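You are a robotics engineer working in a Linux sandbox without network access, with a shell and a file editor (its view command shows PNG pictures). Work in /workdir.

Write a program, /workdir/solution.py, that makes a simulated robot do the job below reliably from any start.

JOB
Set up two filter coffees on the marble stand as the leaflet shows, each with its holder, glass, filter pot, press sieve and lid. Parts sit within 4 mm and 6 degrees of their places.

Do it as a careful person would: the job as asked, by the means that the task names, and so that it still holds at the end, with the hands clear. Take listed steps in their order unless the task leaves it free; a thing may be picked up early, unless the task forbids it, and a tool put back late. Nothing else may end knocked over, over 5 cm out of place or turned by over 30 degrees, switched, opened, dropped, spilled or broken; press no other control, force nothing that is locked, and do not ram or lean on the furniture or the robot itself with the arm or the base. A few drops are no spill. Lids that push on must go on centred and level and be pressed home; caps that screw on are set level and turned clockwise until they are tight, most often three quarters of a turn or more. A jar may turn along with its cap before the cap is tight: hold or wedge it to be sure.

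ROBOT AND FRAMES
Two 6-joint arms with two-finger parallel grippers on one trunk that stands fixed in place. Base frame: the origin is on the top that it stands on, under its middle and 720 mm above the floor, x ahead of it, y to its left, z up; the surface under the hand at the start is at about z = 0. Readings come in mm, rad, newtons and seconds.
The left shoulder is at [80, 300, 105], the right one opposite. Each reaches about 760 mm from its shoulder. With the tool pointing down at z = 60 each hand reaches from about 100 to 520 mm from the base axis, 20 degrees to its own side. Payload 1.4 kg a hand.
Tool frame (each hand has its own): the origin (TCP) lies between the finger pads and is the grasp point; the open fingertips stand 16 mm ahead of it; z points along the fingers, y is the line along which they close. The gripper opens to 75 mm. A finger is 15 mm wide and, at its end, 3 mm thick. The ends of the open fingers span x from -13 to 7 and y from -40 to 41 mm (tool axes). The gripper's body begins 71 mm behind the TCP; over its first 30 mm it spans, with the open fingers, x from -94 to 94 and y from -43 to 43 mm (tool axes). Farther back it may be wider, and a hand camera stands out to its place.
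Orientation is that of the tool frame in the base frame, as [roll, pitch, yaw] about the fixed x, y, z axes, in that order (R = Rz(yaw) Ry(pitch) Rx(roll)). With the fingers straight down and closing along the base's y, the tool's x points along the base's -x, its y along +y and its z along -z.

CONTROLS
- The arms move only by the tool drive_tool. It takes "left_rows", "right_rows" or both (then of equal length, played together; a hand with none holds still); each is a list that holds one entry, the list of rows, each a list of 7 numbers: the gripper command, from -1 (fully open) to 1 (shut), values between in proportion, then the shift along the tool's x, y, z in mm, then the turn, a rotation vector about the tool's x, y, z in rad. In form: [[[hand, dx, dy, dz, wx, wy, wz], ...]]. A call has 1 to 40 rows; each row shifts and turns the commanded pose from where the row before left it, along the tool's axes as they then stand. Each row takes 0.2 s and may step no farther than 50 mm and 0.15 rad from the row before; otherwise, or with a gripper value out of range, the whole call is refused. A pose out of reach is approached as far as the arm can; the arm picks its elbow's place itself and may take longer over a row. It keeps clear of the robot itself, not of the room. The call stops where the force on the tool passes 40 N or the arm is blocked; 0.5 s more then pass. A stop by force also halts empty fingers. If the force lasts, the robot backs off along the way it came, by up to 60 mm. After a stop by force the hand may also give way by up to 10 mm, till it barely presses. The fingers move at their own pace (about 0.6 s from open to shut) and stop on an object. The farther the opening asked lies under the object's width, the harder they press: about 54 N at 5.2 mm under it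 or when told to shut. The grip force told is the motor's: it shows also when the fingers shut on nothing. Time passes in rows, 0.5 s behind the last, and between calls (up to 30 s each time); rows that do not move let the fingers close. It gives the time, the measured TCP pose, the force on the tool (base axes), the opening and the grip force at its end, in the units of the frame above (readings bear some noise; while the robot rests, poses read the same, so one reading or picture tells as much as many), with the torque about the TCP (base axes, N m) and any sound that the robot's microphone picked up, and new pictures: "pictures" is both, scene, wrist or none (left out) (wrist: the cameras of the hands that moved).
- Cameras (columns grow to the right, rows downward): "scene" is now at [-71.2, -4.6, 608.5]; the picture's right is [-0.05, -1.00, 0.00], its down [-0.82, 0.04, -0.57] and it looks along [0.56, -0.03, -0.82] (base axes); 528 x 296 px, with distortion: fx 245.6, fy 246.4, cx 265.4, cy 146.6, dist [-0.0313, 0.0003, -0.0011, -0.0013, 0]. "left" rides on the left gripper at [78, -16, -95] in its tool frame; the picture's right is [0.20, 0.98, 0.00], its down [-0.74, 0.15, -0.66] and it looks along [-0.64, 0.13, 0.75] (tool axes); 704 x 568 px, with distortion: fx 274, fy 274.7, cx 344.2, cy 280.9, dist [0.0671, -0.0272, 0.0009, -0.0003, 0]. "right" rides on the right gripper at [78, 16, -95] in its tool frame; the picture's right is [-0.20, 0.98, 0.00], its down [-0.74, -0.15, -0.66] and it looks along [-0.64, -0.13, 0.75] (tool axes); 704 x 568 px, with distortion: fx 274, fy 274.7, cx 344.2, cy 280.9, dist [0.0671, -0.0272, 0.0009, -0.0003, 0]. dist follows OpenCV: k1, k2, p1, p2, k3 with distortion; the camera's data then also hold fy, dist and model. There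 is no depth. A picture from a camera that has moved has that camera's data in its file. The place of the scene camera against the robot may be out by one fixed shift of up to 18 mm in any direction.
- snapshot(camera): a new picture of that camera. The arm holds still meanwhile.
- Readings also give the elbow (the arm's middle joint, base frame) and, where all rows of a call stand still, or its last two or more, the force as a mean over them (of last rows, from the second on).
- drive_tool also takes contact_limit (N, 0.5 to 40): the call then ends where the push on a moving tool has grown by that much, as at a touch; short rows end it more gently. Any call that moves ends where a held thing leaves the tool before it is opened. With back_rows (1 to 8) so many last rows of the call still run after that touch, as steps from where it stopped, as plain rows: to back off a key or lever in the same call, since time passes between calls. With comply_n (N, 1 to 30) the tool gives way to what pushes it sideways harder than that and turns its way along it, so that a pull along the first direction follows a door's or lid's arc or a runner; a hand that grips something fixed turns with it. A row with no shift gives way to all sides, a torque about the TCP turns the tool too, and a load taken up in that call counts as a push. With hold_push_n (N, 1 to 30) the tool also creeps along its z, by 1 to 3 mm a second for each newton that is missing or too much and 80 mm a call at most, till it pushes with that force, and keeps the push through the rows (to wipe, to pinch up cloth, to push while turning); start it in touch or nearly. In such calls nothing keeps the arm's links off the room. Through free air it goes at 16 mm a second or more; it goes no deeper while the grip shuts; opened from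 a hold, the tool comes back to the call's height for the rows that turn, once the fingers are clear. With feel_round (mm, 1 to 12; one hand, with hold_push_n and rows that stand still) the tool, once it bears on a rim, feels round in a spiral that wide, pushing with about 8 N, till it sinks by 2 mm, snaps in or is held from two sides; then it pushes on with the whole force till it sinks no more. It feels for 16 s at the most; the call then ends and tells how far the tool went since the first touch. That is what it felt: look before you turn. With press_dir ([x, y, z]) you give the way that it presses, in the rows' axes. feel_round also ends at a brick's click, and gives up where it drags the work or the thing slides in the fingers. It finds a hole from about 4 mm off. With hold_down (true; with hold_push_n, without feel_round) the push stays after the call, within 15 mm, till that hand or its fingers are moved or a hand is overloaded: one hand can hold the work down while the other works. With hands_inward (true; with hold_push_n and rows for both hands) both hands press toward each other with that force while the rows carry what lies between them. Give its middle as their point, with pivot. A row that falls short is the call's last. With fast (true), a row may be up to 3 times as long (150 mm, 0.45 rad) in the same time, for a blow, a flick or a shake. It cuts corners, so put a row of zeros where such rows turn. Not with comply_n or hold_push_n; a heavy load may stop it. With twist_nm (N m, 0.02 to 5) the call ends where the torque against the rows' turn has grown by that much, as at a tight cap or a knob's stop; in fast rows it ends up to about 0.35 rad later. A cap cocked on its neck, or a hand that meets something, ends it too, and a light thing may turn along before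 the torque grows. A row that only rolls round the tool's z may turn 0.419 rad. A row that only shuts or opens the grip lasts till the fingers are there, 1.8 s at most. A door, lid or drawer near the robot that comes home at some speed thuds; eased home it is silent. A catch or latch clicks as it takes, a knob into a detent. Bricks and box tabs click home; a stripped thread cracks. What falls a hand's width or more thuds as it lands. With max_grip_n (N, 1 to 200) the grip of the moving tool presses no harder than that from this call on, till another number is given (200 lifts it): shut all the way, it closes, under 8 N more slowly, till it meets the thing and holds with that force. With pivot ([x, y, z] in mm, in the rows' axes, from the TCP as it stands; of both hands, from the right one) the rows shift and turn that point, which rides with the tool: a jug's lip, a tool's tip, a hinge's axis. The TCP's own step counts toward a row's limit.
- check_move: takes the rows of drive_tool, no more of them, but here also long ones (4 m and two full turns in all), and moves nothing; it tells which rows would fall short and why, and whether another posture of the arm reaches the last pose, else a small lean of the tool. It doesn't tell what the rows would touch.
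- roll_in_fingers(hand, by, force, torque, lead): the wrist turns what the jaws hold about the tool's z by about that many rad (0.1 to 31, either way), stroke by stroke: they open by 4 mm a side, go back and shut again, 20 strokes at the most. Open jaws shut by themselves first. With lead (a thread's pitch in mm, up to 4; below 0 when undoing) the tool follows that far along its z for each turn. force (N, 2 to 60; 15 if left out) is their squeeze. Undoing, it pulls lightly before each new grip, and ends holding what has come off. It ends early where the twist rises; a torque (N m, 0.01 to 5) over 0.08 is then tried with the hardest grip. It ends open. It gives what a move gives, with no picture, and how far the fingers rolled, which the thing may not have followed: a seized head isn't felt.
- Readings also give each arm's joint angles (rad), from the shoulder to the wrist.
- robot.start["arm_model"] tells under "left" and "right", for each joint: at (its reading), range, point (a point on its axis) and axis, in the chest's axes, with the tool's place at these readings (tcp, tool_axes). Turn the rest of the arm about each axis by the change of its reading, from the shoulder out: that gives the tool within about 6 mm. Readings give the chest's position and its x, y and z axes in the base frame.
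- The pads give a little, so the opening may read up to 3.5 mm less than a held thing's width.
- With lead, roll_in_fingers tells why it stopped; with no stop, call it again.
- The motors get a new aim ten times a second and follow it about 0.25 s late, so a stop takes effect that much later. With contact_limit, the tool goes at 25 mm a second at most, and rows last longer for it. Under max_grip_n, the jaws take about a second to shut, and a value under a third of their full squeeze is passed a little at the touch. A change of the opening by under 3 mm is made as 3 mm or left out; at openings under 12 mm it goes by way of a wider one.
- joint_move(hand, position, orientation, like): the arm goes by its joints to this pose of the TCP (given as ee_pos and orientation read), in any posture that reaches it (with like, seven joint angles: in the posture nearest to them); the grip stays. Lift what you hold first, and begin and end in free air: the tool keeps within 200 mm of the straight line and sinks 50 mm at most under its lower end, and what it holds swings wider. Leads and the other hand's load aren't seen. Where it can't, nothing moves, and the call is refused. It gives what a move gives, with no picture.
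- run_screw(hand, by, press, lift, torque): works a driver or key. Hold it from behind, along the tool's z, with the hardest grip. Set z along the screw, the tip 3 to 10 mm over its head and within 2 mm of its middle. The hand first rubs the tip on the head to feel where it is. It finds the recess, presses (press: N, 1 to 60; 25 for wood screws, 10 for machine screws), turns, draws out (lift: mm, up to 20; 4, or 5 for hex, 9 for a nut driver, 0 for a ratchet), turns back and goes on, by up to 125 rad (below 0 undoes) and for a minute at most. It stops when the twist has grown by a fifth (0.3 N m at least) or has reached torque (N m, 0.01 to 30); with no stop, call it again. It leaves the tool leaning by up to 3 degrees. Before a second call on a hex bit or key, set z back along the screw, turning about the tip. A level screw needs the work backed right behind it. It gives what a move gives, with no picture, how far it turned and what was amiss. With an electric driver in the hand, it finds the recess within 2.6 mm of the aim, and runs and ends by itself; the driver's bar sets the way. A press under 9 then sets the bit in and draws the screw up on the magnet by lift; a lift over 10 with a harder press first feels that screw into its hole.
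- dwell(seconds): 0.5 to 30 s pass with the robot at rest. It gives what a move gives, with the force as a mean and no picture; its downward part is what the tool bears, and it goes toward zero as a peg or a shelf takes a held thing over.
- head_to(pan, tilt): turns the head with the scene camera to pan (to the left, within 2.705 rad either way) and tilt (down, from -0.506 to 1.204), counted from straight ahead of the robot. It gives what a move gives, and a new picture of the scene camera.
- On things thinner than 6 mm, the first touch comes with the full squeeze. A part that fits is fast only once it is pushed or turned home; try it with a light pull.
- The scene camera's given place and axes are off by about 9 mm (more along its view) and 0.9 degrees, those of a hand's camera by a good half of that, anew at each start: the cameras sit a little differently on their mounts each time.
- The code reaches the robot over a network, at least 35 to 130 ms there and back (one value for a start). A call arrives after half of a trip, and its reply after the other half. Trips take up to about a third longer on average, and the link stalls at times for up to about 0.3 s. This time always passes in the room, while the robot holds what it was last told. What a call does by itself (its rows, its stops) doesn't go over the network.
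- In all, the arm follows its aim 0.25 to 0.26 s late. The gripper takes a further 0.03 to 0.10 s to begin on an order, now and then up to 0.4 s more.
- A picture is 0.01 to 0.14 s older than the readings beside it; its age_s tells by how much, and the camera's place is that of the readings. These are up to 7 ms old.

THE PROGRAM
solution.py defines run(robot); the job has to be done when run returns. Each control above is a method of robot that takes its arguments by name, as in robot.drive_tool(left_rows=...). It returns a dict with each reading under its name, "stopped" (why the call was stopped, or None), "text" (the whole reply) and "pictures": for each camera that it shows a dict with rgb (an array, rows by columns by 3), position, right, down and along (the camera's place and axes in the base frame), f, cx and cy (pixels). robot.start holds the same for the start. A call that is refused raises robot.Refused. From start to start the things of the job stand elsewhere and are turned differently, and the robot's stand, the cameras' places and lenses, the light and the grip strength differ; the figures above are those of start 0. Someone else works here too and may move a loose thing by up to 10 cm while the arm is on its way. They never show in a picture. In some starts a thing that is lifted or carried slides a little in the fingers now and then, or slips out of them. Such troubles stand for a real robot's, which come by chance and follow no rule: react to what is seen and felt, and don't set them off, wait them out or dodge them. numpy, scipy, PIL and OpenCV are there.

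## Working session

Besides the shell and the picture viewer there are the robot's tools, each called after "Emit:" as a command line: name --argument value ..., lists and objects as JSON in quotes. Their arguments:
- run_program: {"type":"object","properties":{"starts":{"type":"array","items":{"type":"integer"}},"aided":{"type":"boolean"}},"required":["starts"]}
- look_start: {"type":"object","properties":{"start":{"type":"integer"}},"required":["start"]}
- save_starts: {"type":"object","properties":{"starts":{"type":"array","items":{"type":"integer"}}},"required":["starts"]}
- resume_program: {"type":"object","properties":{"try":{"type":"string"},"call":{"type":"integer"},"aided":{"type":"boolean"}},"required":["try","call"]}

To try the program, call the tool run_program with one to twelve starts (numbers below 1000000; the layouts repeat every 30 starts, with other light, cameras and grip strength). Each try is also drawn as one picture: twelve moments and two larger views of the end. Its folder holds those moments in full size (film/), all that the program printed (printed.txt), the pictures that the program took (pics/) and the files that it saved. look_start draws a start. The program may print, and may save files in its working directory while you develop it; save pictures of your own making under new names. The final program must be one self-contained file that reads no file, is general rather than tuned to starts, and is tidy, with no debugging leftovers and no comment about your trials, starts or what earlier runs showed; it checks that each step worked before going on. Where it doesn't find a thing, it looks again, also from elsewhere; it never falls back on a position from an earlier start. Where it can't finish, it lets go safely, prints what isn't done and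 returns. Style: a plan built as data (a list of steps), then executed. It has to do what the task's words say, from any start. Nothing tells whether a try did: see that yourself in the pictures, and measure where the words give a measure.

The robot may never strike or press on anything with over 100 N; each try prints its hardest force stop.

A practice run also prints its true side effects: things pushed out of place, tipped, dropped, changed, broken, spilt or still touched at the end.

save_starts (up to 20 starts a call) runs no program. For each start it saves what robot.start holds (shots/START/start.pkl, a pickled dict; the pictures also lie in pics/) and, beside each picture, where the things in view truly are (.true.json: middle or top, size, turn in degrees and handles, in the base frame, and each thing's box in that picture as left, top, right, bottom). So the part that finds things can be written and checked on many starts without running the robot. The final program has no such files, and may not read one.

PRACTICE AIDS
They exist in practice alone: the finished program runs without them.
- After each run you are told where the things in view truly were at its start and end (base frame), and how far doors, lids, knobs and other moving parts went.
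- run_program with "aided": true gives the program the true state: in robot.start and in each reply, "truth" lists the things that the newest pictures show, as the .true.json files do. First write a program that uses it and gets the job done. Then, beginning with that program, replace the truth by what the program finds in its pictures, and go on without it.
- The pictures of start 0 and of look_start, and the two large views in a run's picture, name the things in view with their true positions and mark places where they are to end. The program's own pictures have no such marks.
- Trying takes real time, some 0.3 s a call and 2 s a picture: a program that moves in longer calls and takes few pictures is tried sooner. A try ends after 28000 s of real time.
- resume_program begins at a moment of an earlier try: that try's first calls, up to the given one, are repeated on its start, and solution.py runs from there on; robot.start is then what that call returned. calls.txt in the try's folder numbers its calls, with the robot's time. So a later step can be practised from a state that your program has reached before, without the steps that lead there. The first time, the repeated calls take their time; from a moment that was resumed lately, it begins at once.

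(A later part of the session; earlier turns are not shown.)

```bash
cd /workdir && ls -la . src dev && wc -l src/*.py && cat src/a_geom.py src/b_arm.py src/c_cam.py
```

```text
.:
total 84
drwxr-xr-x  9 agent agent  4096 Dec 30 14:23 .
drwxr-xr-x 22 root  root   4096 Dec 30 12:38 ..
drwxr-xr-x  2 agent agent  4096 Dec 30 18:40 dev
-rw-r--r--  1 agent agent   534 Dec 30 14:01 mont.py
drwxr-xr-x  2 agent agent  4096 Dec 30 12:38 pics
drwxr-xr-x 17 agent agent  4096 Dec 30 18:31 runs
drwxr-xr-x 32 agent agent  4096 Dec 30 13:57 shots
-rw-r--r--  1 agent agent 42111 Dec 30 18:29 solution.py
drwxr-xr-x  2 agent agent  4096 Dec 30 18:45 src
drwxr-xr-x  3 agent agent  4096 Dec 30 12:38 start0
drwxr-xr-x  2 agent agent  4096 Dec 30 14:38 v

dev:
total 120
drwxr-xr-x 2 agent agent 4096 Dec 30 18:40 .
drwxr-xr-x 9 agent agent 4096 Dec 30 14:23 ..
-rw-r--r-- 1 agent agent 2762 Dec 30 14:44 abs.py
-rw-r--r-- 1 agent agent 3513 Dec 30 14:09 base.py
-rw-r--r-- 1 agent agent 2989 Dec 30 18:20 design.py
-rw-r--r-- 1 agent agent 1310 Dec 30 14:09 e1.py
-rw-r--r-- 1 agent agent 2107 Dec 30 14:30 e2.py
-rw-r--r-- 1 agent agent  984 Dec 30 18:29 e3.py
-rw-r--r-- 1 agent agent 2610 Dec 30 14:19 fitk.py
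-rw-r--r-- 1 agent agent 1968 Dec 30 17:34 fitk2.py
-rw-r--r-- 1 agent agent 1174 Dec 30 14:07 kin.py
-rw-r--r-- 1 agent agent 1017 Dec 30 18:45 lib.py
-rw-r--r-- 1 agent agent 1207 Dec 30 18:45 logged.py
-rw-r--r-- 1 agent agent 3917 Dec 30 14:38 rig0.py
-rw-r--r-- 1 agent agent 5467 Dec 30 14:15 sfm.py
-rw-r--r-- 1 agent agent 1462 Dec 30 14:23 t1.py
-rw-r--r-- 1 agent agent  942 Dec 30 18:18 t10.py
-rw-r--r-- 1 agent agent  549 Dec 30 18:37 t11.py
-rw-r--r-- 1 agent agent  531 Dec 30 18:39 t12.py
-rw-r--r-- 1 agent agent  929 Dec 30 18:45 t13.py
-rw-r--r-- 1 agent agent  578 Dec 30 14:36 t2.py
-rw-r--r-- 1 agent agent  503 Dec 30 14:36 t3.py
-rw-r--r-- 1 agent agent 1201 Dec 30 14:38 t4.py
-rw-r--r-- 1 agent agent 1064 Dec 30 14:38 t5.py
-rw-r--r-- 1 agent agent  841 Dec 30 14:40 t6.py
-rw-r--r-- 1 agent agent  880 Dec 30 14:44 t7.py
-rw-r--r-- 1 agent agent 1318 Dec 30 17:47 t8.py
-rw-r--r-- 1 agent agent 1320 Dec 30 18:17 t9.py
-rw-r--r-- 1 agent agent 2814 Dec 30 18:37 vw.py

src:
total 100
drwxr-xr-x 2 agent agent  4096 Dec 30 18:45 .
drwxr-xr-x 9 agent agent  4096 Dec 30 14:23 ..
-rw-r--r-- 1 agent agent  3335 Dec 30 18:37 a_geom.py
-rw-r--r-- 1 agent agent  6693 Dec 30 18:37 b_arm.py
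-rw-r--r-- 1 agent agent  7612 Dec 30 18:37 c_cam.py
-rw-r--r-- 1 agent agent  9476 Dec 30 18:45 d_shapes.py
-rw-r--r-- 1 agent agent  6569 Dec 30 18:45 e_fit.py
-rw-r--r-- 1 agent agent  7127 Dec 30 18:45 f_room.py
-rw-r--r-- 1 agent agent  3461 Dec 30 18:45 g_rig.py
-rw-r--r-- 1 agent agent 12273 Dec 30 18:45 h_find.py
-rw-r--r-- 1 agent agent  7804 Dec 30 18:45 i_plan.py
-rw-r--r-- 1 agent agent 16966 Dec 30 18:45 j_job.py
  112 src/a_geom.py
  131 src/b_arm.py
  147 src/c_cam.py
  191 src/d_shapes.py
  132 src/e_fit.py
  141 src/f_room.py
   76 src/g_rig.py
  217 src/h_find.py
  143 src/i_plan.py
  344 src/j_job.py
 1634 total
import itertools
from dataclasses import dataclass, replace
from functools import cached_property, lru_cache

import cv2
import numpy as np
from scipy import ndimage
from scipy.spatial import ConvexHull
from scipy.spatial.transform import Rotation

HANDS = ("left", "right")
UP = np.array([0.0, 0.0, 1.0])
DEG = np.pi / 180


# ---------------------------------------------------------------- geometry

def unit(v):
    v = np.asarray(v, float)
    return v / np.maximum(np.linalg.norm(v, axis=-1, keepdims=True), 1e-12)


def dot(a, b):
    return np.sum(a * b, axis=-1)


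def wrap(angle):
    return (angle + np.pi) % (2 * np.pi) - np.pi


def turn(vector):
    """Rotation matrix of a rotation vector."""
    return Rotation.from_rotvec(vector).as_matrix()


def turn_vector(matrix):
    return Rotation.from_matrix(matrix).as_rotvec()


def spin(axis, angle):
    """Rotation matrices about coordinate axis 0, 1 or 2, for any shape of angles."""
    angle = np.asarray(angle, float)
    i, j = (axis + 1) % 3, (axis + 2) % 3
    out = np.zeros(angle.shape + (3, 3))
    out[..., axis, axis] = 1
    out[..., i, i] = out[..., j, j] = np.cos(angle)
    out[..., j, i] = np.sin(angle)
    out[..., i, j] = -np.sin(angle)
    return out


def swing(a, b):
    """The smallest rotation that takes direction a to direction b."""
    normal = np.cross(a, b)
    return turn(unit(normal) * np.arctan2(np.linalg.norm(normal), a @ b))


def frame(rotation=np.eye(3), origin=(0, 0, 0)):
    """Homogeneous transforms from rotations and origins."""
    rotation, origin = np.asarray(rotation, float), np.asarray(origin, float)
    out = np.zeros(np.broadcast_shapes(rotation.shape[:-2], origin.shape[:-1]) + (4, 4))
    out[..., :3, :3] = rotation
    out[..., :3, 3] = origin
    out[..., 3, 3] = 1
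    return out


def inverse(pose):
    back = np.swapaxes(pose[..., :3, :3], -1, -2)
    return frame(back, -(back @ pose[..., :3, 3:])[..., 0])


def carry(pose, points):
    """Points (n, 3) moved by a pose or by a stack of poses."""
    return points @ np.swapaxes(pose[..., :3, :3], -1, -2) + pose[..., None, :3, 3]


def shifted(pose, by):
    out = np.array(pose)
    out[..., :3, 3] += by
    return out


def nudged(pose, step):
    """A pose shifted, and turned about its own origin, by six values in the base axes."""
    return frame(turn(step[3:]) @ pose[..., :3, :3], pose[..., :3, 3] + step[:3])


def strain(pose, home):
    """The six values that nudge home to pose."""
    return np.r_[pose[:3, 3] - home[:3, 3], turn_vector(pose[:3, :3] @ home[:3, :3].T)]


def tool_axes(heading, lean, roll=0.0):
    """Fingers down, leaning towards a heading, then rolled about themselves."""
    return spin(2, heading) @ spin(1, -np.asarray(lean)) @ np.diag([-1.0, 1.0, -1.0]) @ spin(2, roll)


def gap(a, b):
    """Distance and angle between two poses."""
    return (np.linalg.norm(a[:3, 3] - b[:3, 3]),
            np.linalg.norm(turn_vector(a[:3, :3].T @ b[:3, :3])))


def straight(a, b, step, angle=0.1):
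    """Poses along the straight way from a to b, a left out."""
    distance, twist = gap(a, b)
    share = np.linspace(0, 1, 2 + int(max(distance / step, twist / angle)))[1:, None]
    return frame(a[:3, :3] @ turn(share * turn_vector(a[:3, :3].T @ b[:3, :3])),
                 a[:3, 3] + share * (b[:3, 3] - a[:3, 3]))


# ---------------------------------------------------------------- the arms

JOINTS = [0, 1, 3, 4, 5, 6]
SQUARE_POSTURE = np.array([0, 0, np.pi / 2, 0, np.pi / 2, 0])
LINK_MASS = np.array([0.0, 1.3, 0.9, 0.45, 0.4, 0.7])
SAG = np.array([0.0, 0.04, 0.1, 0.15, 0.3, 0.0]) * DEG
BACKLASH = np.array([0.1, 0.0, 0.0, 0.0, 0.07, 0.05]) * DEG
OPEN = 75.0


class Arm:
    """One arm: its kinematics, the errors that calibration finds in them, and its present state."""

    def __init__(self, hand, start):
        model = start["arm_model"][hand]
        self.hand = hand
        self.side = 1 if hand == "left" else -1
        self.limits = np.array(model["range"])[JOINTS]
        self.zero = np.array(model["at"])[JOINTS]
        self.points = np.array(model["point"])[JOINTS] + start["chest position"]
        self.axes = unit(np.array(model["axis"])[JOINTS])
        self.tool = frame(Rotation.from_matrix(np.transpose(model["tool_axes"])).as_matrix(),
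                          np.add(model["tcp"], start["chest position"]))
        self.footing = np.eye(4)
        self.tool, self.points, self.axes = self.chain(SQUARE_POSTURE)
        self.zero = SQUARE_POSTURE
        self.base = self.points[0]
        self.given_mount = inverse(self.read_pose(start)) @ camera_pose(start["pictures"][hand])
        self.errors = np.zeros(17)
        self.mount = self.given_mount
        self.aim = self.read_pose(start)      # the pose last commanded
        self.bias = np.zeros(6)               # shift and turn added to commands to make up for friction
        self.slack = np.zeros(6)              # where each joint stands within its backlash
        self.motors = self.solve(self.aim)[0]
        self.opening = self.wanted_opening = OPEN
        self.load = None                      # the held thing, posed in the tool frame

    def read_pose(self, reply):
        return frame(Rotation.from_euler("xyz", reply[self.hand + "_orientation"]).as_matrix(),
                     reply[self.hand + "_ee_pos"])

    def note(self, reply):
        motors = self.solve(self.footing @ self.read_pose(reply))[0]
        self.slack = np.clip(self.slack + self.motors - motors, -BACKLASH, BACKLASH)
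        self.motors = motors
        self.opening = reply[self.hand + "_grip_width"]

    @property
    def q(self):
        return self.true_joints(self.motors + self.slack)

    @property
    def pose(self):
        return self.chain(self.q)[0]

    def chain(self, q):
        """Tool pose, joint points and joint axes for joint angles of shape (..., 6)."""
        q = np.asarray(q, float)
        pose = np.broadcast_to(self.footing, q.shape[:-1] + (4, 4))
        points, axes = [], []
        for i, (point, axis) in enumerate(zip(self.points, self.axes)):
            points.append(pose[..., :3, :3] @ point + pose[..., :3, 3])
            axes.append(pose[..., :3, :3] @ axis)
            angle = (q[..., i] - self.zero[i])[..., None, None]
            cross = np.cross(np.eye(3), axis)
            step = np.eye(3) + np.sin(angle) * cross + (1 - np.cos(angle)) * (cross @ cross)
            pose = pose @ frame(step, point - step @ point)
        return pose @ self.tool, np.stack(points, -2), np.stack(axes, -2)

    def solve(self, pose):
        """Joint angles for tool poses, and how far (rad) they stay inside their limits."""
        pose = inverse(self.footing) @ pose
        shoulder, elbow, wrist, hub = self.points[1:5] - self.base
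        hub_in_tool = carry(inverse(self.tool), self.base + [[hub[0], 0, wrist[2]]])[0]
        centre = pose[..., :3, :3] @ hub_in_tool + pose[..., :3, 3] - self.base
        heading = np.arctan2(centre[..., 1], centre[..., 0])
        local = spin(2, -heading) @ pose[..., :3, :3]
        pitch = np.arctan2(-local[..., 2, 2], local[..., 0, 2])
        pitch = np.where(pitch < -np.pi / 2, pitch + 2 * np.pi, pitch)
        yaw = np.arcsin(np.clip(local[..., 1, 2], -1, 1))
        rest = spin(2, -yaw) @ spin(1, -pitch) @ local
        roll = np.arctan2(rest[..., 2, 1], rest[..., 1, 1])
        out = np.hypot(centre[..., 0], centre[..., 1]) - (hub - wrist)[0] * np.cos(pitch) - shoulder[0]
        high = centre[..., 2] + (hub - wrist)[0] * np.sin(pitch) - shoulder[2]
        upper, lower = np.linalg.norm(elbow - shoulder), np.linalg.norm(wrist - elbow)
        span = np.hypot(out, high)
        bend = (span ** 2 - upper ** 2 - lower ** 2) / (2 * upper * lower)
        inner = np.arccos(np.clip(bend, -1, 1))
        lift = np.arctan2(out, high) - np.arctan2(lower * np.sin(inner), upper + lower * np.cos(inner))
        fold = inner - np.arctan2((wrist - elbow)[0], (wrist - elbow)[2])
        q = self.zero + np.stack([heading, lift, fold, pitch - lift - fold, yaw, roll], -1) * self.signs()
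        spare = np.minimum(q - self.limits[:, 0], self.limits[:, 1] - q).min(-1)
        return q, np.minimum(spare, np.where(bend < 1, inner - 0.25, -bend))

    def signs(self):
        return np.sign(self.axes[np.arange(6), [2, 1, 1, 1, 2, 0]])

    def sag(self, q):
        """How far the links hang below what the motors read."""
        tool, points, axes = self.chain(q)
        ends = np.concatenate([points[..., 1:, :], tool[..., None, :3, 3]], -2)
        weight = LINK_MASS * 9.81e-3
        moment = np.cumsum((weight[:, None] * (points + ends) / 2)[..., ::-1, :], -2)[..., ::-1, :]
        lever = moment - np.cumsum(weight[::-1])[::-1, None] * points
        return SAG * dot(axes, np.cross(lever, -UP))

    def true_joints(self, motors):
        return motors + self.errors[:6] + self.sag(motors)

    def command(self, q):
        """The tool pose that the robot has to be told to reach these true joint angles."""
        return inverse(self.footing) @ nudged(self.chain(q - self.errors[:6] - self.sag(q))[0], self.bias)

    def adjust(self, errors):
        """Takes joint offsets, shift and turn of the camera, shift and tilt of the footing."""
        self.errors = errors
        self.mount = frame(turn(errors[9:12]) @ self.given_mount[:3, :3], self.given_mount[:3, 3] + errors[6:9])
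        self.footing = frame(turn([*errors[15:17], 0]), self.base + errors[12:15]) @ frame(origin=-self.base)

    def camera_slopes(self, q):
        """How the camera shifts and turns with each of the values that adjust takes."""
        tool, points, axes = self.chain(q)
        eye = (tool @ self.mount)[:3, 3]
        slopes = np.zeros((6, 17))
        slopes[:, :6] = np.vstack([np.cross(axes, eye - points).T, axes.T])
        slopes[:3, 6:9] = slopes[3:, 9:12] = tool[:3, :3]
        slopes[:3, 12:15] = np.eye(3)
        slopes[:, 15:] = np.vstack([np.cross(np.eye(3), eye - points[0]).T, np.eye(3)])[:, :2]
        return slopes


# ---------------------------------------------------------------- cameras and their calibration

GRIPPER_OUTLINE = np.array([[265, 195], [300, 230], [290, 390], [385, 390], [395, 220], [445, 215],
                            [640, 440], [560, 568], [140, 568], [55, 360]])


def camera_pose(picture):
    axes = np.column_stack([picture["right"], picture["down"], picture["along"]])
    return frame(Rotation.from_matrix(axes).as_matrix(), picture["position"])


def contrast_across(tensor, normals):
    """How clearly a picture changes along a normal, and not along the edge."""
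    xx, xy, yy = np.moveaxis(tensor, -1, 0)
    nx, ny = normals[..., 0], normals[..., 1]
    across = np.maximum(xx * nx * nx + 2 * xy * nx * ny + yy * ny * ny, 0)
    return np.maximum(np.sqrt(across) - 1.5 * np.sqrt(np.maximum(xx + yy - across, 0)), 0)


def saturate(contrast, half=0.04):
    return contrast ** 2 / (contrast ** 2 + half ** 2)


class View:
    """One picture with its lens and the place it was taken from."""

    def __init__(self, picture, arm, other):
        self.rgb = np.ascontiguousarray(picture["rgb"])
        self.focal = np.array([picture["f"], picture["fy"]])
        self.centre = np.array([picture["cx"], picture["cy"]])
        self.dist = np.array(picture["dist"], float)
        self.arm, self.motors, self.opening = arm, arm.motors + arm.slack, arm.opening
        self.other, self.other_motors, self.other_opening = other, other.motors + other.slack, other.opening
        self.play = np.zeros(6)               # joint errors of this picture alone
        self.update()

    @cached_property
    def tones(self):
        """Log brightness, warmth (red over blue) and greenness."""
        red, green, blue = cv2.split(np.log(self.rgb.astype(np.float32) + 15))
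        return cv2.merge([0.3 * red + 0.5 * green + 0.2 * blue, red - blue, green - (red + blue) / 2])

    @cached_property
    def tensor(self):
        """The products xx, xy, yy of the colour gradient."""
        tones = cv2.GaussianBlur(self.tones, (0, 0), 0.6)
        dx, dy = (cv2.Scharr(tones, cv2.CV_32F, i, 1 - i) / 32 for i in (1, 0))
        return cv2.merge([(dx * dx).sum(2), (dx * dy).sum(2), (dy * dy).sum(2)])

    @cached_property
    def edge_maps(self):
        """For eight edge directions: how much an edge near each pixel stands out from its surroundings."""
        maps = []
        for angle in np.arange(8) * np.pi / 8:
            normal = np.float32([-np.sin(angle), np.cos(angle)])
            near = cv2.dilate(saturate(contrast_across(self.tensor, normal), 0.06), np.ones((3, 3)))
            maps.append(127 * (cv2.GaussianBlur(near, (0, 0), 1.2) - 0.7 * cv2.blur(near, (21, 21))))
        return np.array(maps).astype(np.int8)

    def update(self):
        self.tool, self.joints, _ = self.arm.chain(self.arm.true_joints(self.motors) + self.play)
        self.pose = self.tool @ self.arm.mount
        self.__dict__.pop("robot", None)

    @cached_property
    def robot(self):
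        """Face planes of both grippers' pieces, and balls for the rest of the robot."""
        tool, joints, _ = self.other.chain(self.other.true_joints(self.other_motors))
        bodies = ([carry(self.tool, body) for body in gripper_bodies(self.opening)]
                  + [carry(tool, body) for body in gripper_bodies(self.other_opening)[:-1]])
        balls = [link_balls(self.joints, 0, 3, 42), link_balls(joints, 0, 4, 42),
                 placed_balls(tool, BODY_BALLS * (1, self.other.side, 1, 1))]
        return [ConvexHull(body).equations - (0, 0, 0, 1.2) for body in bodies], np.vstack(balls)

    def shows(self, points, margin=4):
        """Which points (n, 3) lie in the picture and not behind the robot."""
        pixels = self.project(points)
        seen = np.all((pixels > margin) & (pixels < np.array(self.rgb.shape[1::-1]) - margin), -1)
        eye, points = self.pose[:3, 3], points[seen]
        hulls, balls = self.robot
        ways, to_balls = unit(points - eye), balls[:, :3] - eye
        depth = np.minimum(ways @ to_balls.T, np.linalg.norm(points - eye, axis=1, keepdims=True)).clip(0)
        hidden = (dot(to_balls, to_balls) - 2 * depth * (ways @ to_balls.T) + depth ** 2 < balls[:, 3] ** 2).any(1)
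        seen[seen] = ~hidden & ~np.any([behind_hull(faces, eye, points) for faces in hulls], 0)
        return seen

    def project(self, points):
        """Pixels of points (..., 3); those behind the lens or far outside land at -1e4."""
        local = (points - self.pose[:3, 3]) @ self.pose[:3, :3]
        depth = np.maximum(local[..., 2], 1e-6)
        x, y = local[..., 0] / depth, local[..., 1] / depth
        r2 = x * x + y * y
        k1, k2, p1, p2, k3 = self.dist
        gain = 1 + r2 * (k1 + r2 * (k2 + r2 * k3))
        bent = np.stack([x * gain + 2 * p1 * x * y + p2 * (r2 + 2 * x * x),
                         y * gain + 2 * p2 * x * y + p1 * (r2 + 2 * y * y)], -1)
        return np.where((r2 < 3.2)[..., None], bent * self.focal + self.centre, -1e4)

    def rays(self, pixels):
        """Unit rays of pixels (n, 2) in the camera's axes."""
        lens = np.array([[self.focal[0], 0, self.centre[0]], [0, self.focal[1], self.centre[1]], [0, 0, 1]])
        flat = cv2.undistortPointsIter(np.asarray(pixels, float).reshape(-1, 1, 2), lens, self.dist,
                                       None, None, (3, 30, 1e-9)).reshape(-1, 2)
        return unit(np.column_stack([flat, np.ones(len(flat))]))

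    def features(self):
        """Rays and descriptors of the room's distinct spots."""
        outline = GRIPPER_OUTLINE - (344, 281)
        outline = outline * (self.arm.side, 1) * self.focal / 274 + self.centre
        mask = np.full(self.rgb.shape[:2], 255, np.uint8)
        cv2.fillPoly(mask, [outline.astype(np.int32)], 0)
        sift = cv2.SIFT_create(1500, contrastThreshold=0.015, enable_precise_upscale=True)
        spots, codes = sift.detectAndCompute(cv2.cvtColor(self.rgb, cv2.COLOR_RGB2GRAY), mask)
        if len(spots) < 2:
            return np.zeros((2, 3)), np.zeros((2, 128), np.float32)
        return self.rays([s.pt for s in spots]), np.sqrt(codes / codes.sum(1, keepdims=True))


def match_views(views):
    """Pairs of views with the rays of the spots that both show."""
    features = [view.features() for view in views]
    pairs = []
    for a, b in itertools.combinations(range(len(views)), 2):
        (rays_a, codes_a), (rays_b, codes_b) = features[a], features[b]
        alike = codes_a @ codes_b.T
        rows, best = np.arange(len(alike)), alike.argmax(1)
        first = alike[rows, best]
        mutual = first >= alike.max(0)[best]
        alike[rows, best] = 0
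        good = mutual & (1 - first < 0.6 * (1 - alike.max(1)))
        if good.sum() >= 12:
            pairs.append((a, b, rays_a[good], rays_b[best[good]]))
    return pairs


def match_terms(a, b, rays_a, rays_b, tolerance):
    """Normal equations for shifts and turns of two cameras that make their matched rays meet."""
    u, v = rays_a @ a.pose[:3, :3].T, rays_b @ b.pose[:3, :3].T
    line = b.pose[:3, 3] - a.pose[:3, 3]
    t, plane = unit(line), np.cross(u, v)
    scale = a.focal[0] / np.sqrt(2.02 - (u @ t) ** 2 - (v @ t) ** 2)
    miss = plane @ t * scale
    sideways = (plane - np.outer(plane @ t, t)) / np.linalg.norm(line)
    slope = scale[:, None] * np.hstack([-sideways, np.cross(u, np.cross(v, t)),
                                        sideways, np.cross(v, np.cross(t, u))])
    weight = 0.5 / tolerance ** 2 / (1 + (miss / tolerance) ** 2) ** 2
    return slope.T @ (slope * weight[:, None]), -slope.T @ (weight * miss)
```

```bash
cd /workdir && cat src/d_shapes.py src/e_fit.py src/f_room.py
```

```text
# ---------------------------------------------------------------- shapes (mm, origin under the middle)

def spaced(a, b, pitch):
    """Points along a segment, with its direction at each."""
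    a, b = np.asarray(a, float), np.asarray(b, float)
    count = max(2, int(round(np.linalg.norm(b - a) / pitch)))
    share = (np.arange(count)[:, None] + 0.5) / count
    return a + share * (b - a), np.tile(unit(b - a), (count, 1))


def circle(radius, height, pitch):
    """Points round a level circle, with its direction at each."""
    angle = np.linspace(0, 2 * np.pi, max(10, int(2 * np.pi * radius / pitch)), endpoint=False)
    out = np.column_stack([np.cos(angle), np.sin(angle), 0 * angle])
    return radius * out + height * UP, np.cross(UP, out)


def stack_edges(pieces):
    """Joins (points, directions, weight) pieces; the last array numbers the pieces."""
    sizes = [len(piece[0]) for piece in pieces]
    return (np.vstack([piece[0] for piece in pieces]), np.vstack([piece[1] for piece in pieces]),
            np.repeat([piece[2] for piece in pieces], sizes), np.repeat(np.arange(len(pieces)), sizes))


def behind_hull(faces, eye, points):
    """Which points a convex body, given by its face planes, hides from the eye."""
    start = points @ faces[:, :3].T + faces[:, 3]
    rate = (eye - points) @ faces[:, :3].T
    cut = -start / np.where(np.abs(rate) < 1e-9, 1e-9, rate)
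    return np.where(rate < 0, cut, 0).max(1).clip(0) < np.where(rate >= 0, cut, 1).min(1).clip(max=1)


@dataclass(frozen=True)
class Round:
    """A turned part. All outlines are (radius, height) pairs."""
    name: str
    solid: tuple            # its section, from the axis below to the axis above
    rings: tuple            # (radius, height, weight) of the circles that show as edges
    walls: tuple            # (lower end, upper end, weight) of the walls whose outline shows
    drums: tuple            # (outer, inner radius, lower, upper height) of tubes that enclose it
    plain: float            # the fit score from which it counts as seen
    wire: tuple = ()        # the handle's middle line, in the x-z plane
    clear: bool = False

    @property
    def radius(self):
        return max(r for r, _ in self.solid)

    @property
    def height(self):
        return max(z for _, z in self.solid)

    @cached_property
    def blocks(self):
        handle = [(38, 0, 31, 9, 0, 17, 2.5, 0)] if self.wire else []
        return np.array([(0, 0, (z0 + z1) / 2, 0, 0, (z1 - z0) / 2, r, bore) for r, bore, z0, z1 in self.drums] + handle)

    @cached_property
    def balls(self):
        """Small balls (x, y, z, radius) that outline it."""
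        rims = [circle(r - 3, z, 14)[0] for r, _, z0, z1 in self.drums
                for z in np.linspace(z0 + 2, z1 - 2, 2 + int((z1 - z0) / 30))]
        points = np.vstack(rims + [[(x, 0, z)] for x, z in self.wire])
        return np.column_stack([points, np.full(len(points), 3.0)])

    def edges(self, eye, pitch):
        pieces = [(*circle(r, z, pitch), weight) for r, z, weight in self.rings]
        away, bearing = np.hypot(eye[0], eye[1]), np.arctan2(eye[1], eye[0])
        for (r0, z0), (r1, z1), weight in self.walls:
            graze = (r0 + (r1 - r0) / (z1 - z0) * (eye[2] - z0)) / max(away, 1e-6)
            for sign in (-1, 1):
                out = spin(2, bearing + sign * np.arccos(np.clip(graze, -1, 1)))[:, 0]
                pieces.append((*spaced(r0 * out + z0 * UP, r1 * out + z1 * UP, pitch), weight * (abs(graze) < 0.95)))
        for (x0, z0), (x1, z1) in zip(self.wire, self.wire[1:]):
            points, along = spaced((x0, 0, z0), (x1, 0, z1), pitch)
            side = WIRE_RADIUS * unit(np.cross(along, eye - points))
            pieces += [(points + side, along, 1.0), (points - side, along, 1.0)]
        return stack_edges(pieces)

    def hides(self, eye, points):
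        if self.clear:
            return np.zeros(len(points), bool)
        section = np.array(self.solid, float)
        r0, z0 = section[:-1].T
        rise = np.diff(section[:, 1])
        rise = np.where(np.abs(rise) < 0.02, 0.02, rise)
        flare = np.diff(section[:, 0]) / rise
        way = unit(eye - points)
        here = r0 + flare * (points[:, 2:] - z0)
        growth = flare * way[:, 2:]
        a = dot(way[:, :2], way[:, :2])[:, None] - growth ** 2
        b = dot(way[:, :2], points[:, :2])[:, None] - here * growth
        c = dot(points[:, :2], points[:, :2])[:, None] - here ** 2
        root = np.sqrt(np.maximum(b * b - a * c, 0))
        hidden = np.zeros(len(points), bool)
        for sign in (-1, 1):
            reach = (sign * root - b) / np.where(np.abs(a) < 1e-9, 1e-9, a)
            share = (points[:, 2:] + reach * way[:, 2:] - z0) / rise
            hidden |= ((root > 0) & (reach > 0) & (share > 0) & (share < 1)).any(1)
        return hidden


@dataclass(frozen=True)
class Slab:
    """A flat box, perhaps with round sockets in its top."""
    name: str
    size: tuple
    sockets: tuple = ()
    depth: float = 0.0      # how much room under it is taken as well

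    @property
    def height(self):
        return self.size[2]

    @cached_property
    def blocks(self):
        x, y, z = np.array(self.size) / 2
        return np.array([(0, 0, z - self.depth / 2, x, y, z + self.depth / 2, 0, 0)])

    def corners(self, height):
        return np.array([[-1, -1, 0], [1, -1, 0], [1, 1, 0], [-1, 1, 0]]) * self.size / 2 + height * UP

    def edges(self, eye, pitch):
        pieces = []
        for height in (0, self.size[2]):
            corners = self.corners(height)
            pieces += [(*spaced(a, b, 1.5 * pitch), 1.0) for a, b in zip(corners, np.roll(corners, -1, 0))]
        for x in self.sockets:
            for height in (self.size[2], SOCKET_FLOOR):
                points, along = circle(SOCKET_RADIUS, height, pitch)
                exit_point = points + (eye - points) * ((self.size[2] - height) / (eye[2] - height))
                seen = np.hypot(exit_point[:, 0] + x * (self.size[2] - height) / (height - eye[2]),
                                exit_point[:, 1]) < SOCKET_RADIUS + 0.01
                pieces.append((points[seen] + (x, 0, 0), along[seen], 1.0))
        return stack_edges(pieces)

    def hides(self, eye, points):
        half = np.array(self.size) / 2
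        faces = np.column_stack([np.vstack([np.eye(3), -np.eye(3)]), -np.r_[half[:2], 2 * half[2], half[:2], 0]])
        hidden = behind_hull(faces, eye, points)
        top = points + (eye - points) * ((self.size[2] - points[:, 2:]) / (eye[2] - points[:, 2:]))
        for x in self.sockets:
            hidden &= np.hypot(top[:, 0] - x, top[:, 1]) > SOCKET_RADIUS
        return hidden


WIRE_RADIUS = 1.9
SOCKET_RADIUS, SOCKET_FLOOR, SOCKET_PITCH = 31.0, 10.0, 110.0
STAND = Slab("stand", (220, 110, 17), (-SOCKET_PITCH / 2, SOCKET_PITCH / 2))
BOARD = Slab("board", (280, 240, 10))
LEAFLET = Slab("leaflet", (297, 420, 3), depth=150)
HOLDER = Round("holder",
               solid=((0, 0), (29, 0), (29, 38), (26.8, 38), (26.8, 4), (0, 4)),
               rings=((29.4, 37.5, 1), (26.6, 38, 1), (29.2, 1, 0.7), (26.6, 4.2, 0.3)),
               walls=(((29.3, 2), (29.3, 36), 0.7),),
               drums=((29.5, 0, 0, 38),), plain=0.5,
               wire=((30, 15), (47, 26), (47.5, 44), (43, 46.3), (36, 43), (30, 35)))
GLASS = Round("glass",
              solid=((0, 0), (23.5, 0), (29, 80), (26.5, 80), (21.5, 8), (0, 8)),
              rings=((29, 79.5, 1), (29, 77, 1), (23.5, 0.5, 0.5), (21.5, 8, 0.5)),
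              walls=(((23.5, 2), (28.8, 76), 1),),
              drums=((26.3, 0, 0, 40), (29, 0, 40, 80)), plain=0.42, clear=True)
POT = Round("pot",
            solid=((0, 0), (24, 0), (24, 8), (32.2, 8), (32.2, 10), (28.4, 10), (28.4, 58), (26, 58), (26, 24), (0, 24)),
            rings=((29, 57.5, 1), (25.8, 58, 1), (32.5, 9, 1), (28.7, 10.3, 0.5), (24.3, 0.5, 0.5)),
            walls=(((28.7, 12), (28.7, 55), 0.7),),
            drums=((24.5, 0, 0, 24), (32.5, 0, 7, 11), (29, 25.7, 11, 58)), plain=0.52)
SIEVE = Round("sieve",
              solid=((0, 0), (24.2, 0), (24.2, 3.8), (2.4, 3.8), (2.4, 20), (6.2, 20), (6.2, 33.8), (0, 33.8)),
              rings=((24.5, 4, 1), (24.5, 0.3, 0.6), (6.4, 33.5, 1), (6.5, 20.5, 1)),
              walls=(((6.5, 21), (6.5, 33), 1), ((2.7, 5), (2.7, 20), 0.7)),
              drums=((24.5, 0, 0, 4), (6.5, 0, 4, 34)), plain=0.5)
LID = Round("lid",
            solid=((0, 7), (21.5, 7), (21.5, 0), (24, 0), (24, 7.5), (29.7, 7.5), (29.7, 9), (7.2, 16), (7.2, 31.7), (0, 31.7)),
            rings=((30, 9, 1), (7.5, 31, 1), (7.5, 17, 1), (24.3, 0.5, 0.5)),
            walls=(((7.5, 18), (7.5, 30), 1),),
            drums=((24.5, 0, 0, 7), (30, 0, 7, 11), (7.5, 0, 11, 32)), plain=0.52)
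PARTS = (HOLDER, GLASS, POT, SIEVE, LID)

FINGER = np.array([[-5, 0, 15], [6, 0, 15], [-5, 3, 15], [6, 3, 15], [-57, 0, -57], [12.5, 0, -57],
                   [-25, 8, -15], [9, 8, -15]])
FINGER_ROOT = np.array([[-25, 0, -15], [9, 0, -15], [-25, 8, -15], [9, 8, -15], [-57, 0, -57], [13, 0, -57],
                        [-57, 22, -57], [13, 22, -57], [-95, 0, -85], [13, 0, -70], [-95, 22, -85], [13, 22, -70]])
PALM = np.array(list(itertools.product((-94, 10), (-50, 50), (-200, -69))))


def gripper_bodies(opening):
    """Corner points of the convex pieces of the gripper, in the tool frame."""
    return [(body + (0, opening / 2, 0)) * (1, side, 1) for side in (-1, 1) for body in (FINGER, FINGER_ROOT)] + [PALM]


# ---------------------------------------------------------------- fitting shapes to pictures

@dataclass(eq=False)
class Thing:
    shape: object
    pose: np.ndarray
    score: float = 0.0

    @property
    def middle(self):
        return self.pose[:3, 3] + self.pose[:3, 2] * self.shape.height / 2

    @property
    def tilt(self):
        return np.arccos(np.clip(self.pose[2, 2], -1, 1))


def sample(image, pixels):
    """Bilinear values of an image at pixels of shape (n, m, 2)."""
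    pixels = pixels.astype(np.float32)
    return cv2.remap(image, pixels[..., 0], pixels[..., 1], cv2.INTER_LINEAR)


def visible_edges(view, shape, pose, pitch, others=()):
    """The edge points of a shape that a view can show: points, directions, weights, piece numbers."""
    eye = view.pose[:3, 3]
    local_eye = carry(inverse(pose), eye[None])[0]
    points, along, weight, piece = shape.edges(local_eye, pitch)
    keep = (weight > 0) & ~shape.hides(local_eye, points + 0.8 * unit(local_eye - points))
    world = carry(pose, points)
    keep &= view.shows(world)
    for other in others:
        back = inverse(other.pose)
        keep &= ~other.shape.hides(carry(back, eye[None])[0], carry(back, world + 0.8 * unit(eye - world)))
    return points[keep], along[keep], weight[keep], piece[keep]


def edge_normals(view, world, along):
    pixels = view.project(world)
    step = unit(view.project(world + 0.1 * along) - pixels)
    return pixels, np.stack([-step[..., 1], step[..., 0]], -1)


def edge_terms(view, pose, edges, window):
    """Normal equations for a shift and a turn of the shape about its origin, with its score.

    The last two values are the summed evidence and the summed weight of the edge points."""
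    points, along, weight, _ = edges
    world = carry(pose, points)
    pixels, normals = edge_normals(view, world, along @ pose[:3, :3].T)
    offsets = np.linspace(-2.5, 2.5, 21) * window
    across = pixels[:, None] + offsets[:, None] * normals[:, None]
    contrast = contrast_across(sample(view.tensor, across), normals[:, None])
    pull = (contrast / (contrast.max(1, keepdims=True) + 0.03)) ** 2 * np.exp(-0.5 * (offsets / window) ** 2)
    miss = pull @ offsets / (pull.sum(1) + 1e-9)
    trust = weight * pull.max(1) / (0.3 + window) ** 2
    gain = np.column_stack([dot(view.project(world + 0.1 * axis) - pixels, normals) * 10 for axis in np.eye(3)])
    slope = np.hstack([gain, np.cross(world - pose[:3, 3], gain)])
    evidence = saturate(contrast[:, np.abs(offsets) <= 0.8].max(1))
    return slope.T @ (slope * trust[:, None]), slope.T @ (trust * miss), weight @ evidence, weight.sum()


def refine(thing, views, windows, spread, others=()):
    """The thing moved until its edges lie on the pictures' edges, within each window (pixels) in turn.

    The spread (three mm, three rad) ties it to the pose it came with."""
    pose, tie = thing.pose, np.diag(np.asarray(spread, float) ** -2)
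    evidence = total = 0
    for window in windows:
        seen = [(view, visible_edges(view, thing.shape, pose, 2.5, others)) for view in views]
        seen = [(view, edges) for view, edges in seen if len(edges[0]) > 8]
        if not seen:
            return Thing(thing.shape, pose)
        for _ in range(4):
            normal, pull, evidence, total = (sum(t) for t in zip(*(edge_terms(v, pose, e, window) for v, e in seen)))
            pose = nudged(pose, 1.4 * np.linalg.solve(normal + tie, pull - tie @ strain(pose, thing.pose)))
    return Thing(thing.shape, pose, evidence / (total + 5))




ARM_SPREAD = np.r_[np.array([1.2, 1, 1, 2.5, 2, 4]) * DEG, [6] * 3, [0.4 * DEG] * 3, 5, 5, 3, 0.3 * DEG, 0.5 * DEG]
ARM_USUAL = np.r_[np.zeros(16), -0.8 * DEG]


def align(views, windows, things=(), spreads=(), pairs=(), arms=(), play=0.12 * DEG, others=()):
    """Adjusts the views, the things and, if given, the arms' errors together, one round for each window.

    Matched rays are to meet and the things' edges to lie on the pictures' edges, within about that
    many pixels. Each thing is tied to the pose it came with by its spread (three mm, three rad)."""
    size, count = len(ARM_SPREAD), len(views) + len(things)
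    homes = [thing.pose for thing in things]
    spread = np.concatenate([np.full(6 * len(views), play), *spreads, *[ARM_SPREAD] * len(arms)])
    for window in windows:
        normal, pull = np.zeros((6 * count, 6 * count)), np.zeros(6 * count)

        def add(a, b, terms):
            index = np.r_[6 * a:6 * a + 6, 6 * b:6 * b + 6]
            normal[np.ix_(index, index)] += terms[0]
            pull[index] += terms[1]

        for a, b, rays_a, rays_b in pairs:
            add(a, b, match_terms(views[a], views[b], rays_a, rays_b, 0.4 * window))
        for k, thing in enumerate(things):
            evidence = total = 0
            for i, view in enumerate(views):
                edges = visible_edges(view, thing.shape, thing.pose, 2.5, [t for t in (*things, *others) if t is not thing])
                if len(edges[0]) > 8:
                    own, own_pull, seen, weight = edge_terms(view, thing.pose, edges, window)
                    link = np.hstack([-np.eye(6), np.eye(6)])
                    link[:3, 3:6] = np.cross(np.eye(3), thing.pose[:3, 3] - view.pose[:3, 3])
                    add(i, len(views) + k, (link.T @ own @ link, link.T @ own_pull))
                    evidence, total = evidence + seen, total + weight
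            thing.score = evidence / (total + 5)
        slopes = np.eye(6 * count, len(spread))
        for i, view in enumerate(views):
            own = view.arm.camera_slopes(view.arm.true_joints(view.motors))
            slopes[6 * i:6 * i + 6, 6 * i:6 * i + 6] = own[:, :6]
            if arms:
                first = 6 * count + size * arms.index(view.arm)
                slopes[6 * i:6 * i + 6, first:first + size] = own
        state = np.concatenate([view.play for view in views] + [strain(t.pose, h) for t, h in zip(things, homes)]
                               + [arm.errors - ARM_USUAL for arm in arms])
        step = np.linalg.solve(slopes.T @ normal @ slopes + np.diag(spread ** -2.0),
                               slopes.T @ pull - state / spread ** 2)
        for k, arm in enumerate(arms):
            arm.adjust(arm.errors + step[6 * count + size * k:][:size])
        for thing, own in zip(things, step[6 * len(views):6 * count].reshape(-1, 6)):
            thing.pose = nudged(thing.pose, own)
        for view, own in zip(views, step[:6 * count].reshape(-1, 6)):
            view.play = view.play + own
            view.update()


# ---------------------------------------------------------------- keeping clear of things

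FINGER_BALLS = np.array([(x, r, z, r) for xs, z, r in (
    ((-3.5, 4.5), 14, 2), ((-8, -1, 5), 7, 2.7), ((-14, -5, 4.5), -2, 3.5), ((-22, -9, 4), -14, 5),
    ((-14, 6), -8, 3.5), ((-27, 4), -23, 6.5), ((-33, -15, 3), -33, 8.5), ((-48, -24, 1), -55, 12.5)) for x in xs])
BODY_BALLS = np.array([(x, y, -88, 22) for x in (-78, -45, -12) for y in (-28, 0, 28)]
                      + [(-44, 0, z, 36) for z in (-120, -150, -180, -210)]
                      + [(92, -19, -111, 25), (62, -14, -117, 13), (38, -11, -121, 13), (14, -8, -124, 13)])
POLE = Slab("pole", (90, 90, 700))
TRAVEL_ROOM = 15.0


def placed_balls(pose, balls):
    radii = np.broadcast_to(balls[:, 3:], pose.shape[:-2] + (len(balls), 1))
    return np.concatenate([carry(pose, balls[:, :3]), radii], -1)


def hand_balls(arm, opening, load=None):
    """Balls (x, y, z, radius) that fill the gripper and what it holds, in the tool frame."""
    finger = FINGER_BALLS + (0, opening / 2, 0, 0)
    held = [placed_balls(load.pose, load.shape.balls)] if load else []
    return np.vstack([finger, finger * (1, -1, 1, 1), BODY_BALLS * (1, arm.side, 1, 1), *held])


def link_balls(points, first, last, radius):
    """Balls along the links from one joint to another."""
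    share = np.linspace(0, 1, 7)[:, None]
    centres = np.concatenate([points[..., i, None, :] * (1 - share) + points[..., i + 1, None, :] * share
                              for i in range(first, last)], -2)
    return np.concatenate([centres, np.full(centres.shape[:-1] + (1,), radius)], -1)


def ball_gap(a, b):
    """The least distance between two sets of balls."""
    square = (dot(a[..., :3], a[..., :3])[..., :, None] + dot(b[..., :3], b[..., :3])[..., None, :]
              - 2 * a[..., :3] @ np.swapaxes(b[..., :3], -1, -2))
    return (np.sqrt(np.maximum(square, 0)) - a[..., :, None, 3] - b[..., None, :, 3]).min((-1, -2))


def thing_gap(things, balls):
    """The least distance of balls (..., n, 4) from things."""
    least = np.full(balls.shape[:-2], 99.0)
    for thing in things:
        x, y, z = np.moveaxis(carry(inverse(thing.pose), balls[..., :3]), -1, 0)
        for cx, cy, cz, half_x, half_y, half_z, rounding, bore in thing.shape.blocks:
            wide, deep, high = np.abs(x - cx) - half_x, np.abs(y - cy) - half_y, np.abs(z - cz) - half_z
            aside = np.sqrt(np.maximum(wide, 0) ** 2 + np.maximum(deep, 0) ** 2) - rounding
            if bore:
                aside = np.maximum(aside, bore - rounding - aside)
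            inside = np.minimum(np.maximum(np.minimum(np.maximum(wide, deep), 0) + aside, high), 0)
            distance = np.sqrt(np.maximum(aside, 0) ** 2 + np.maximum(high, 0) ** 2) + inside
            least = np.minimum(least, (distance - balls[..., 3]).min(-1))
    return least


class Space:
    """The room that one arm has among things, the table, the robot and perhaps the other arm."""

    def __init__(self, arm, things, other=None, opening=None, load=None):
        self.arm = arm
        self.things = [*things, Thing(POLE, np.eye(4))]
        self.hand = hand_balls(arm, arm.opening if opening is None else opening, load)
        self.other = None
        if other:
            tool, points, _ = other.chain(other.q)
            self.other = np.vstack([placed_balls(tool, hand_balls(other, other.opening, other.load)),
                                    link_balls(points, 0, 4, 52)])

    def room(self, q):
        """The least clearance (mm) at joint angles of shape (..., 6)."""
        tool, points, _ = self.arm.chain(q)
        hand = placed_balls(tool, self.hand)
        links = link_balls(points, 2, 4, 50)
        whole = np.concatenate([hand, links], -2)
        points[..., 0, 2] = 20
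        least = np.minimum((whole[..., 2] - whole[..., 3]).min(-1), thing_gap(self.things, whole))
        least = np.minimum(least, ball_gap(hand, link_balls(points, 0, 2, 42)))
        if self.other is not None:
            least = np.minimum(least, ball_gap(whole, self.other) - 8)
        return least

    def leg(self, a, b, level):
        """Joint angles from a to b, if they are in reach; a level leg is straight for the tool."""
        if not level:
            return np.linspace(a, b, 2 + int(joint_travel(a, b) / 12))
        q, spare = self.arm.solve(straight(self.arm.chain(a)[0], self.arm.chain(b)[0], 12, 0.08))
        return np.vstack([a, q]) if spare.min() > 0 and np.abs(np.diff(q, axis=0)).max(initial=0) < 0.5 else None

    def stopovers(self, a, b, level, rng):
        """Postures that a way from a to b might lead through."""
        count = 1500
        share = rng.uniform(0, 1, (count, 1))
        scatter = rng.uniform(0.1, 1, (count, 1))
        if level:
            start, end = self.arm.chain(a)[0], self.arm.chain(b)[0]
            places = start[:3, 3] + share * (end - start)[:3, 3] + scatter * rng.normal((0, 0, 90), (130, 130, 60), (count, 3))
            axes = np.where(share[..., None] < 0.5, start[:3, :3], end[:3, :3])
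            q, spare = self.arm.solve(frame(spin(2, rng.normal(0, 0.8, count)) @ axes, places))
            return q[spare > 0.05]
        q = a + share * (b - a) + scatter * rng.normal((0, -0.3, -0.1, 0, 0, 0), (0.5, 0.5, 0.5, 0.5, 0.4, 0.5), (count, 6))
        return q[np.all((q > self.arm.limits[:, 0] + 0.05) & (q < self.arm.limits[:, 1] - 0.05), 1) & (q[:, 2] > 0.6)]

    def route(self, start, goal, level=False):
        """Legs of joint angles that lead from start to goal with room to spare, or None."""
        rng = np.random.default_rng(0)
        ends = [(q, min(TRAVEL_ROOM, self.room(q) - 1)) for q in (start, goal)]

        def free_leg(a, b):
            leg = self.leg(a, b, level)
            if leg is None:
                return None
            needed = np.minimum(*(least + 0.1 * joint_travel(leg, q) for q, least in ends)).clip(max=TRAVEL_ROOM)
            return leg if np.all(self.room(leg[::-1])[::-1] >= needed) else None

        direct = free_leg(start, goal)
        if direct is not None:
            return [direct]
        vias = self.stopovers(start, goal, level, rng)[:500]
        vias = vias[self.room(vias) > TRAVEL_ROOM + 5]
        vias = vias[np.argsort(joint_travel(start, vias) + joint_travel(vias, goal))][:120]
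        outward, inward = [], []
        for via in vias:
            first, second = free_leg(start, via), free_leg(via, goal)
            if first is not None and second is not None:
                return [first, second]
            outward += [first] * (first is not None)
            inward += [second] * (second is not None)
            if len(outward) > 5 and len(inward) > 5:
                break
        for first, last in itertools.product(outward[:8], inward[:8]):
            middle = free_leg(first[-1], last[0])
            if middle is not None:
                return [first, middle, last]
        return None


def joint_travel(a, b):
    """Roughly how far (mm) the hand moves between two postures."""
    return np.linalg.norm((a - b) * (420, 420, 380, 220, 170, 110), axis=-1)
```

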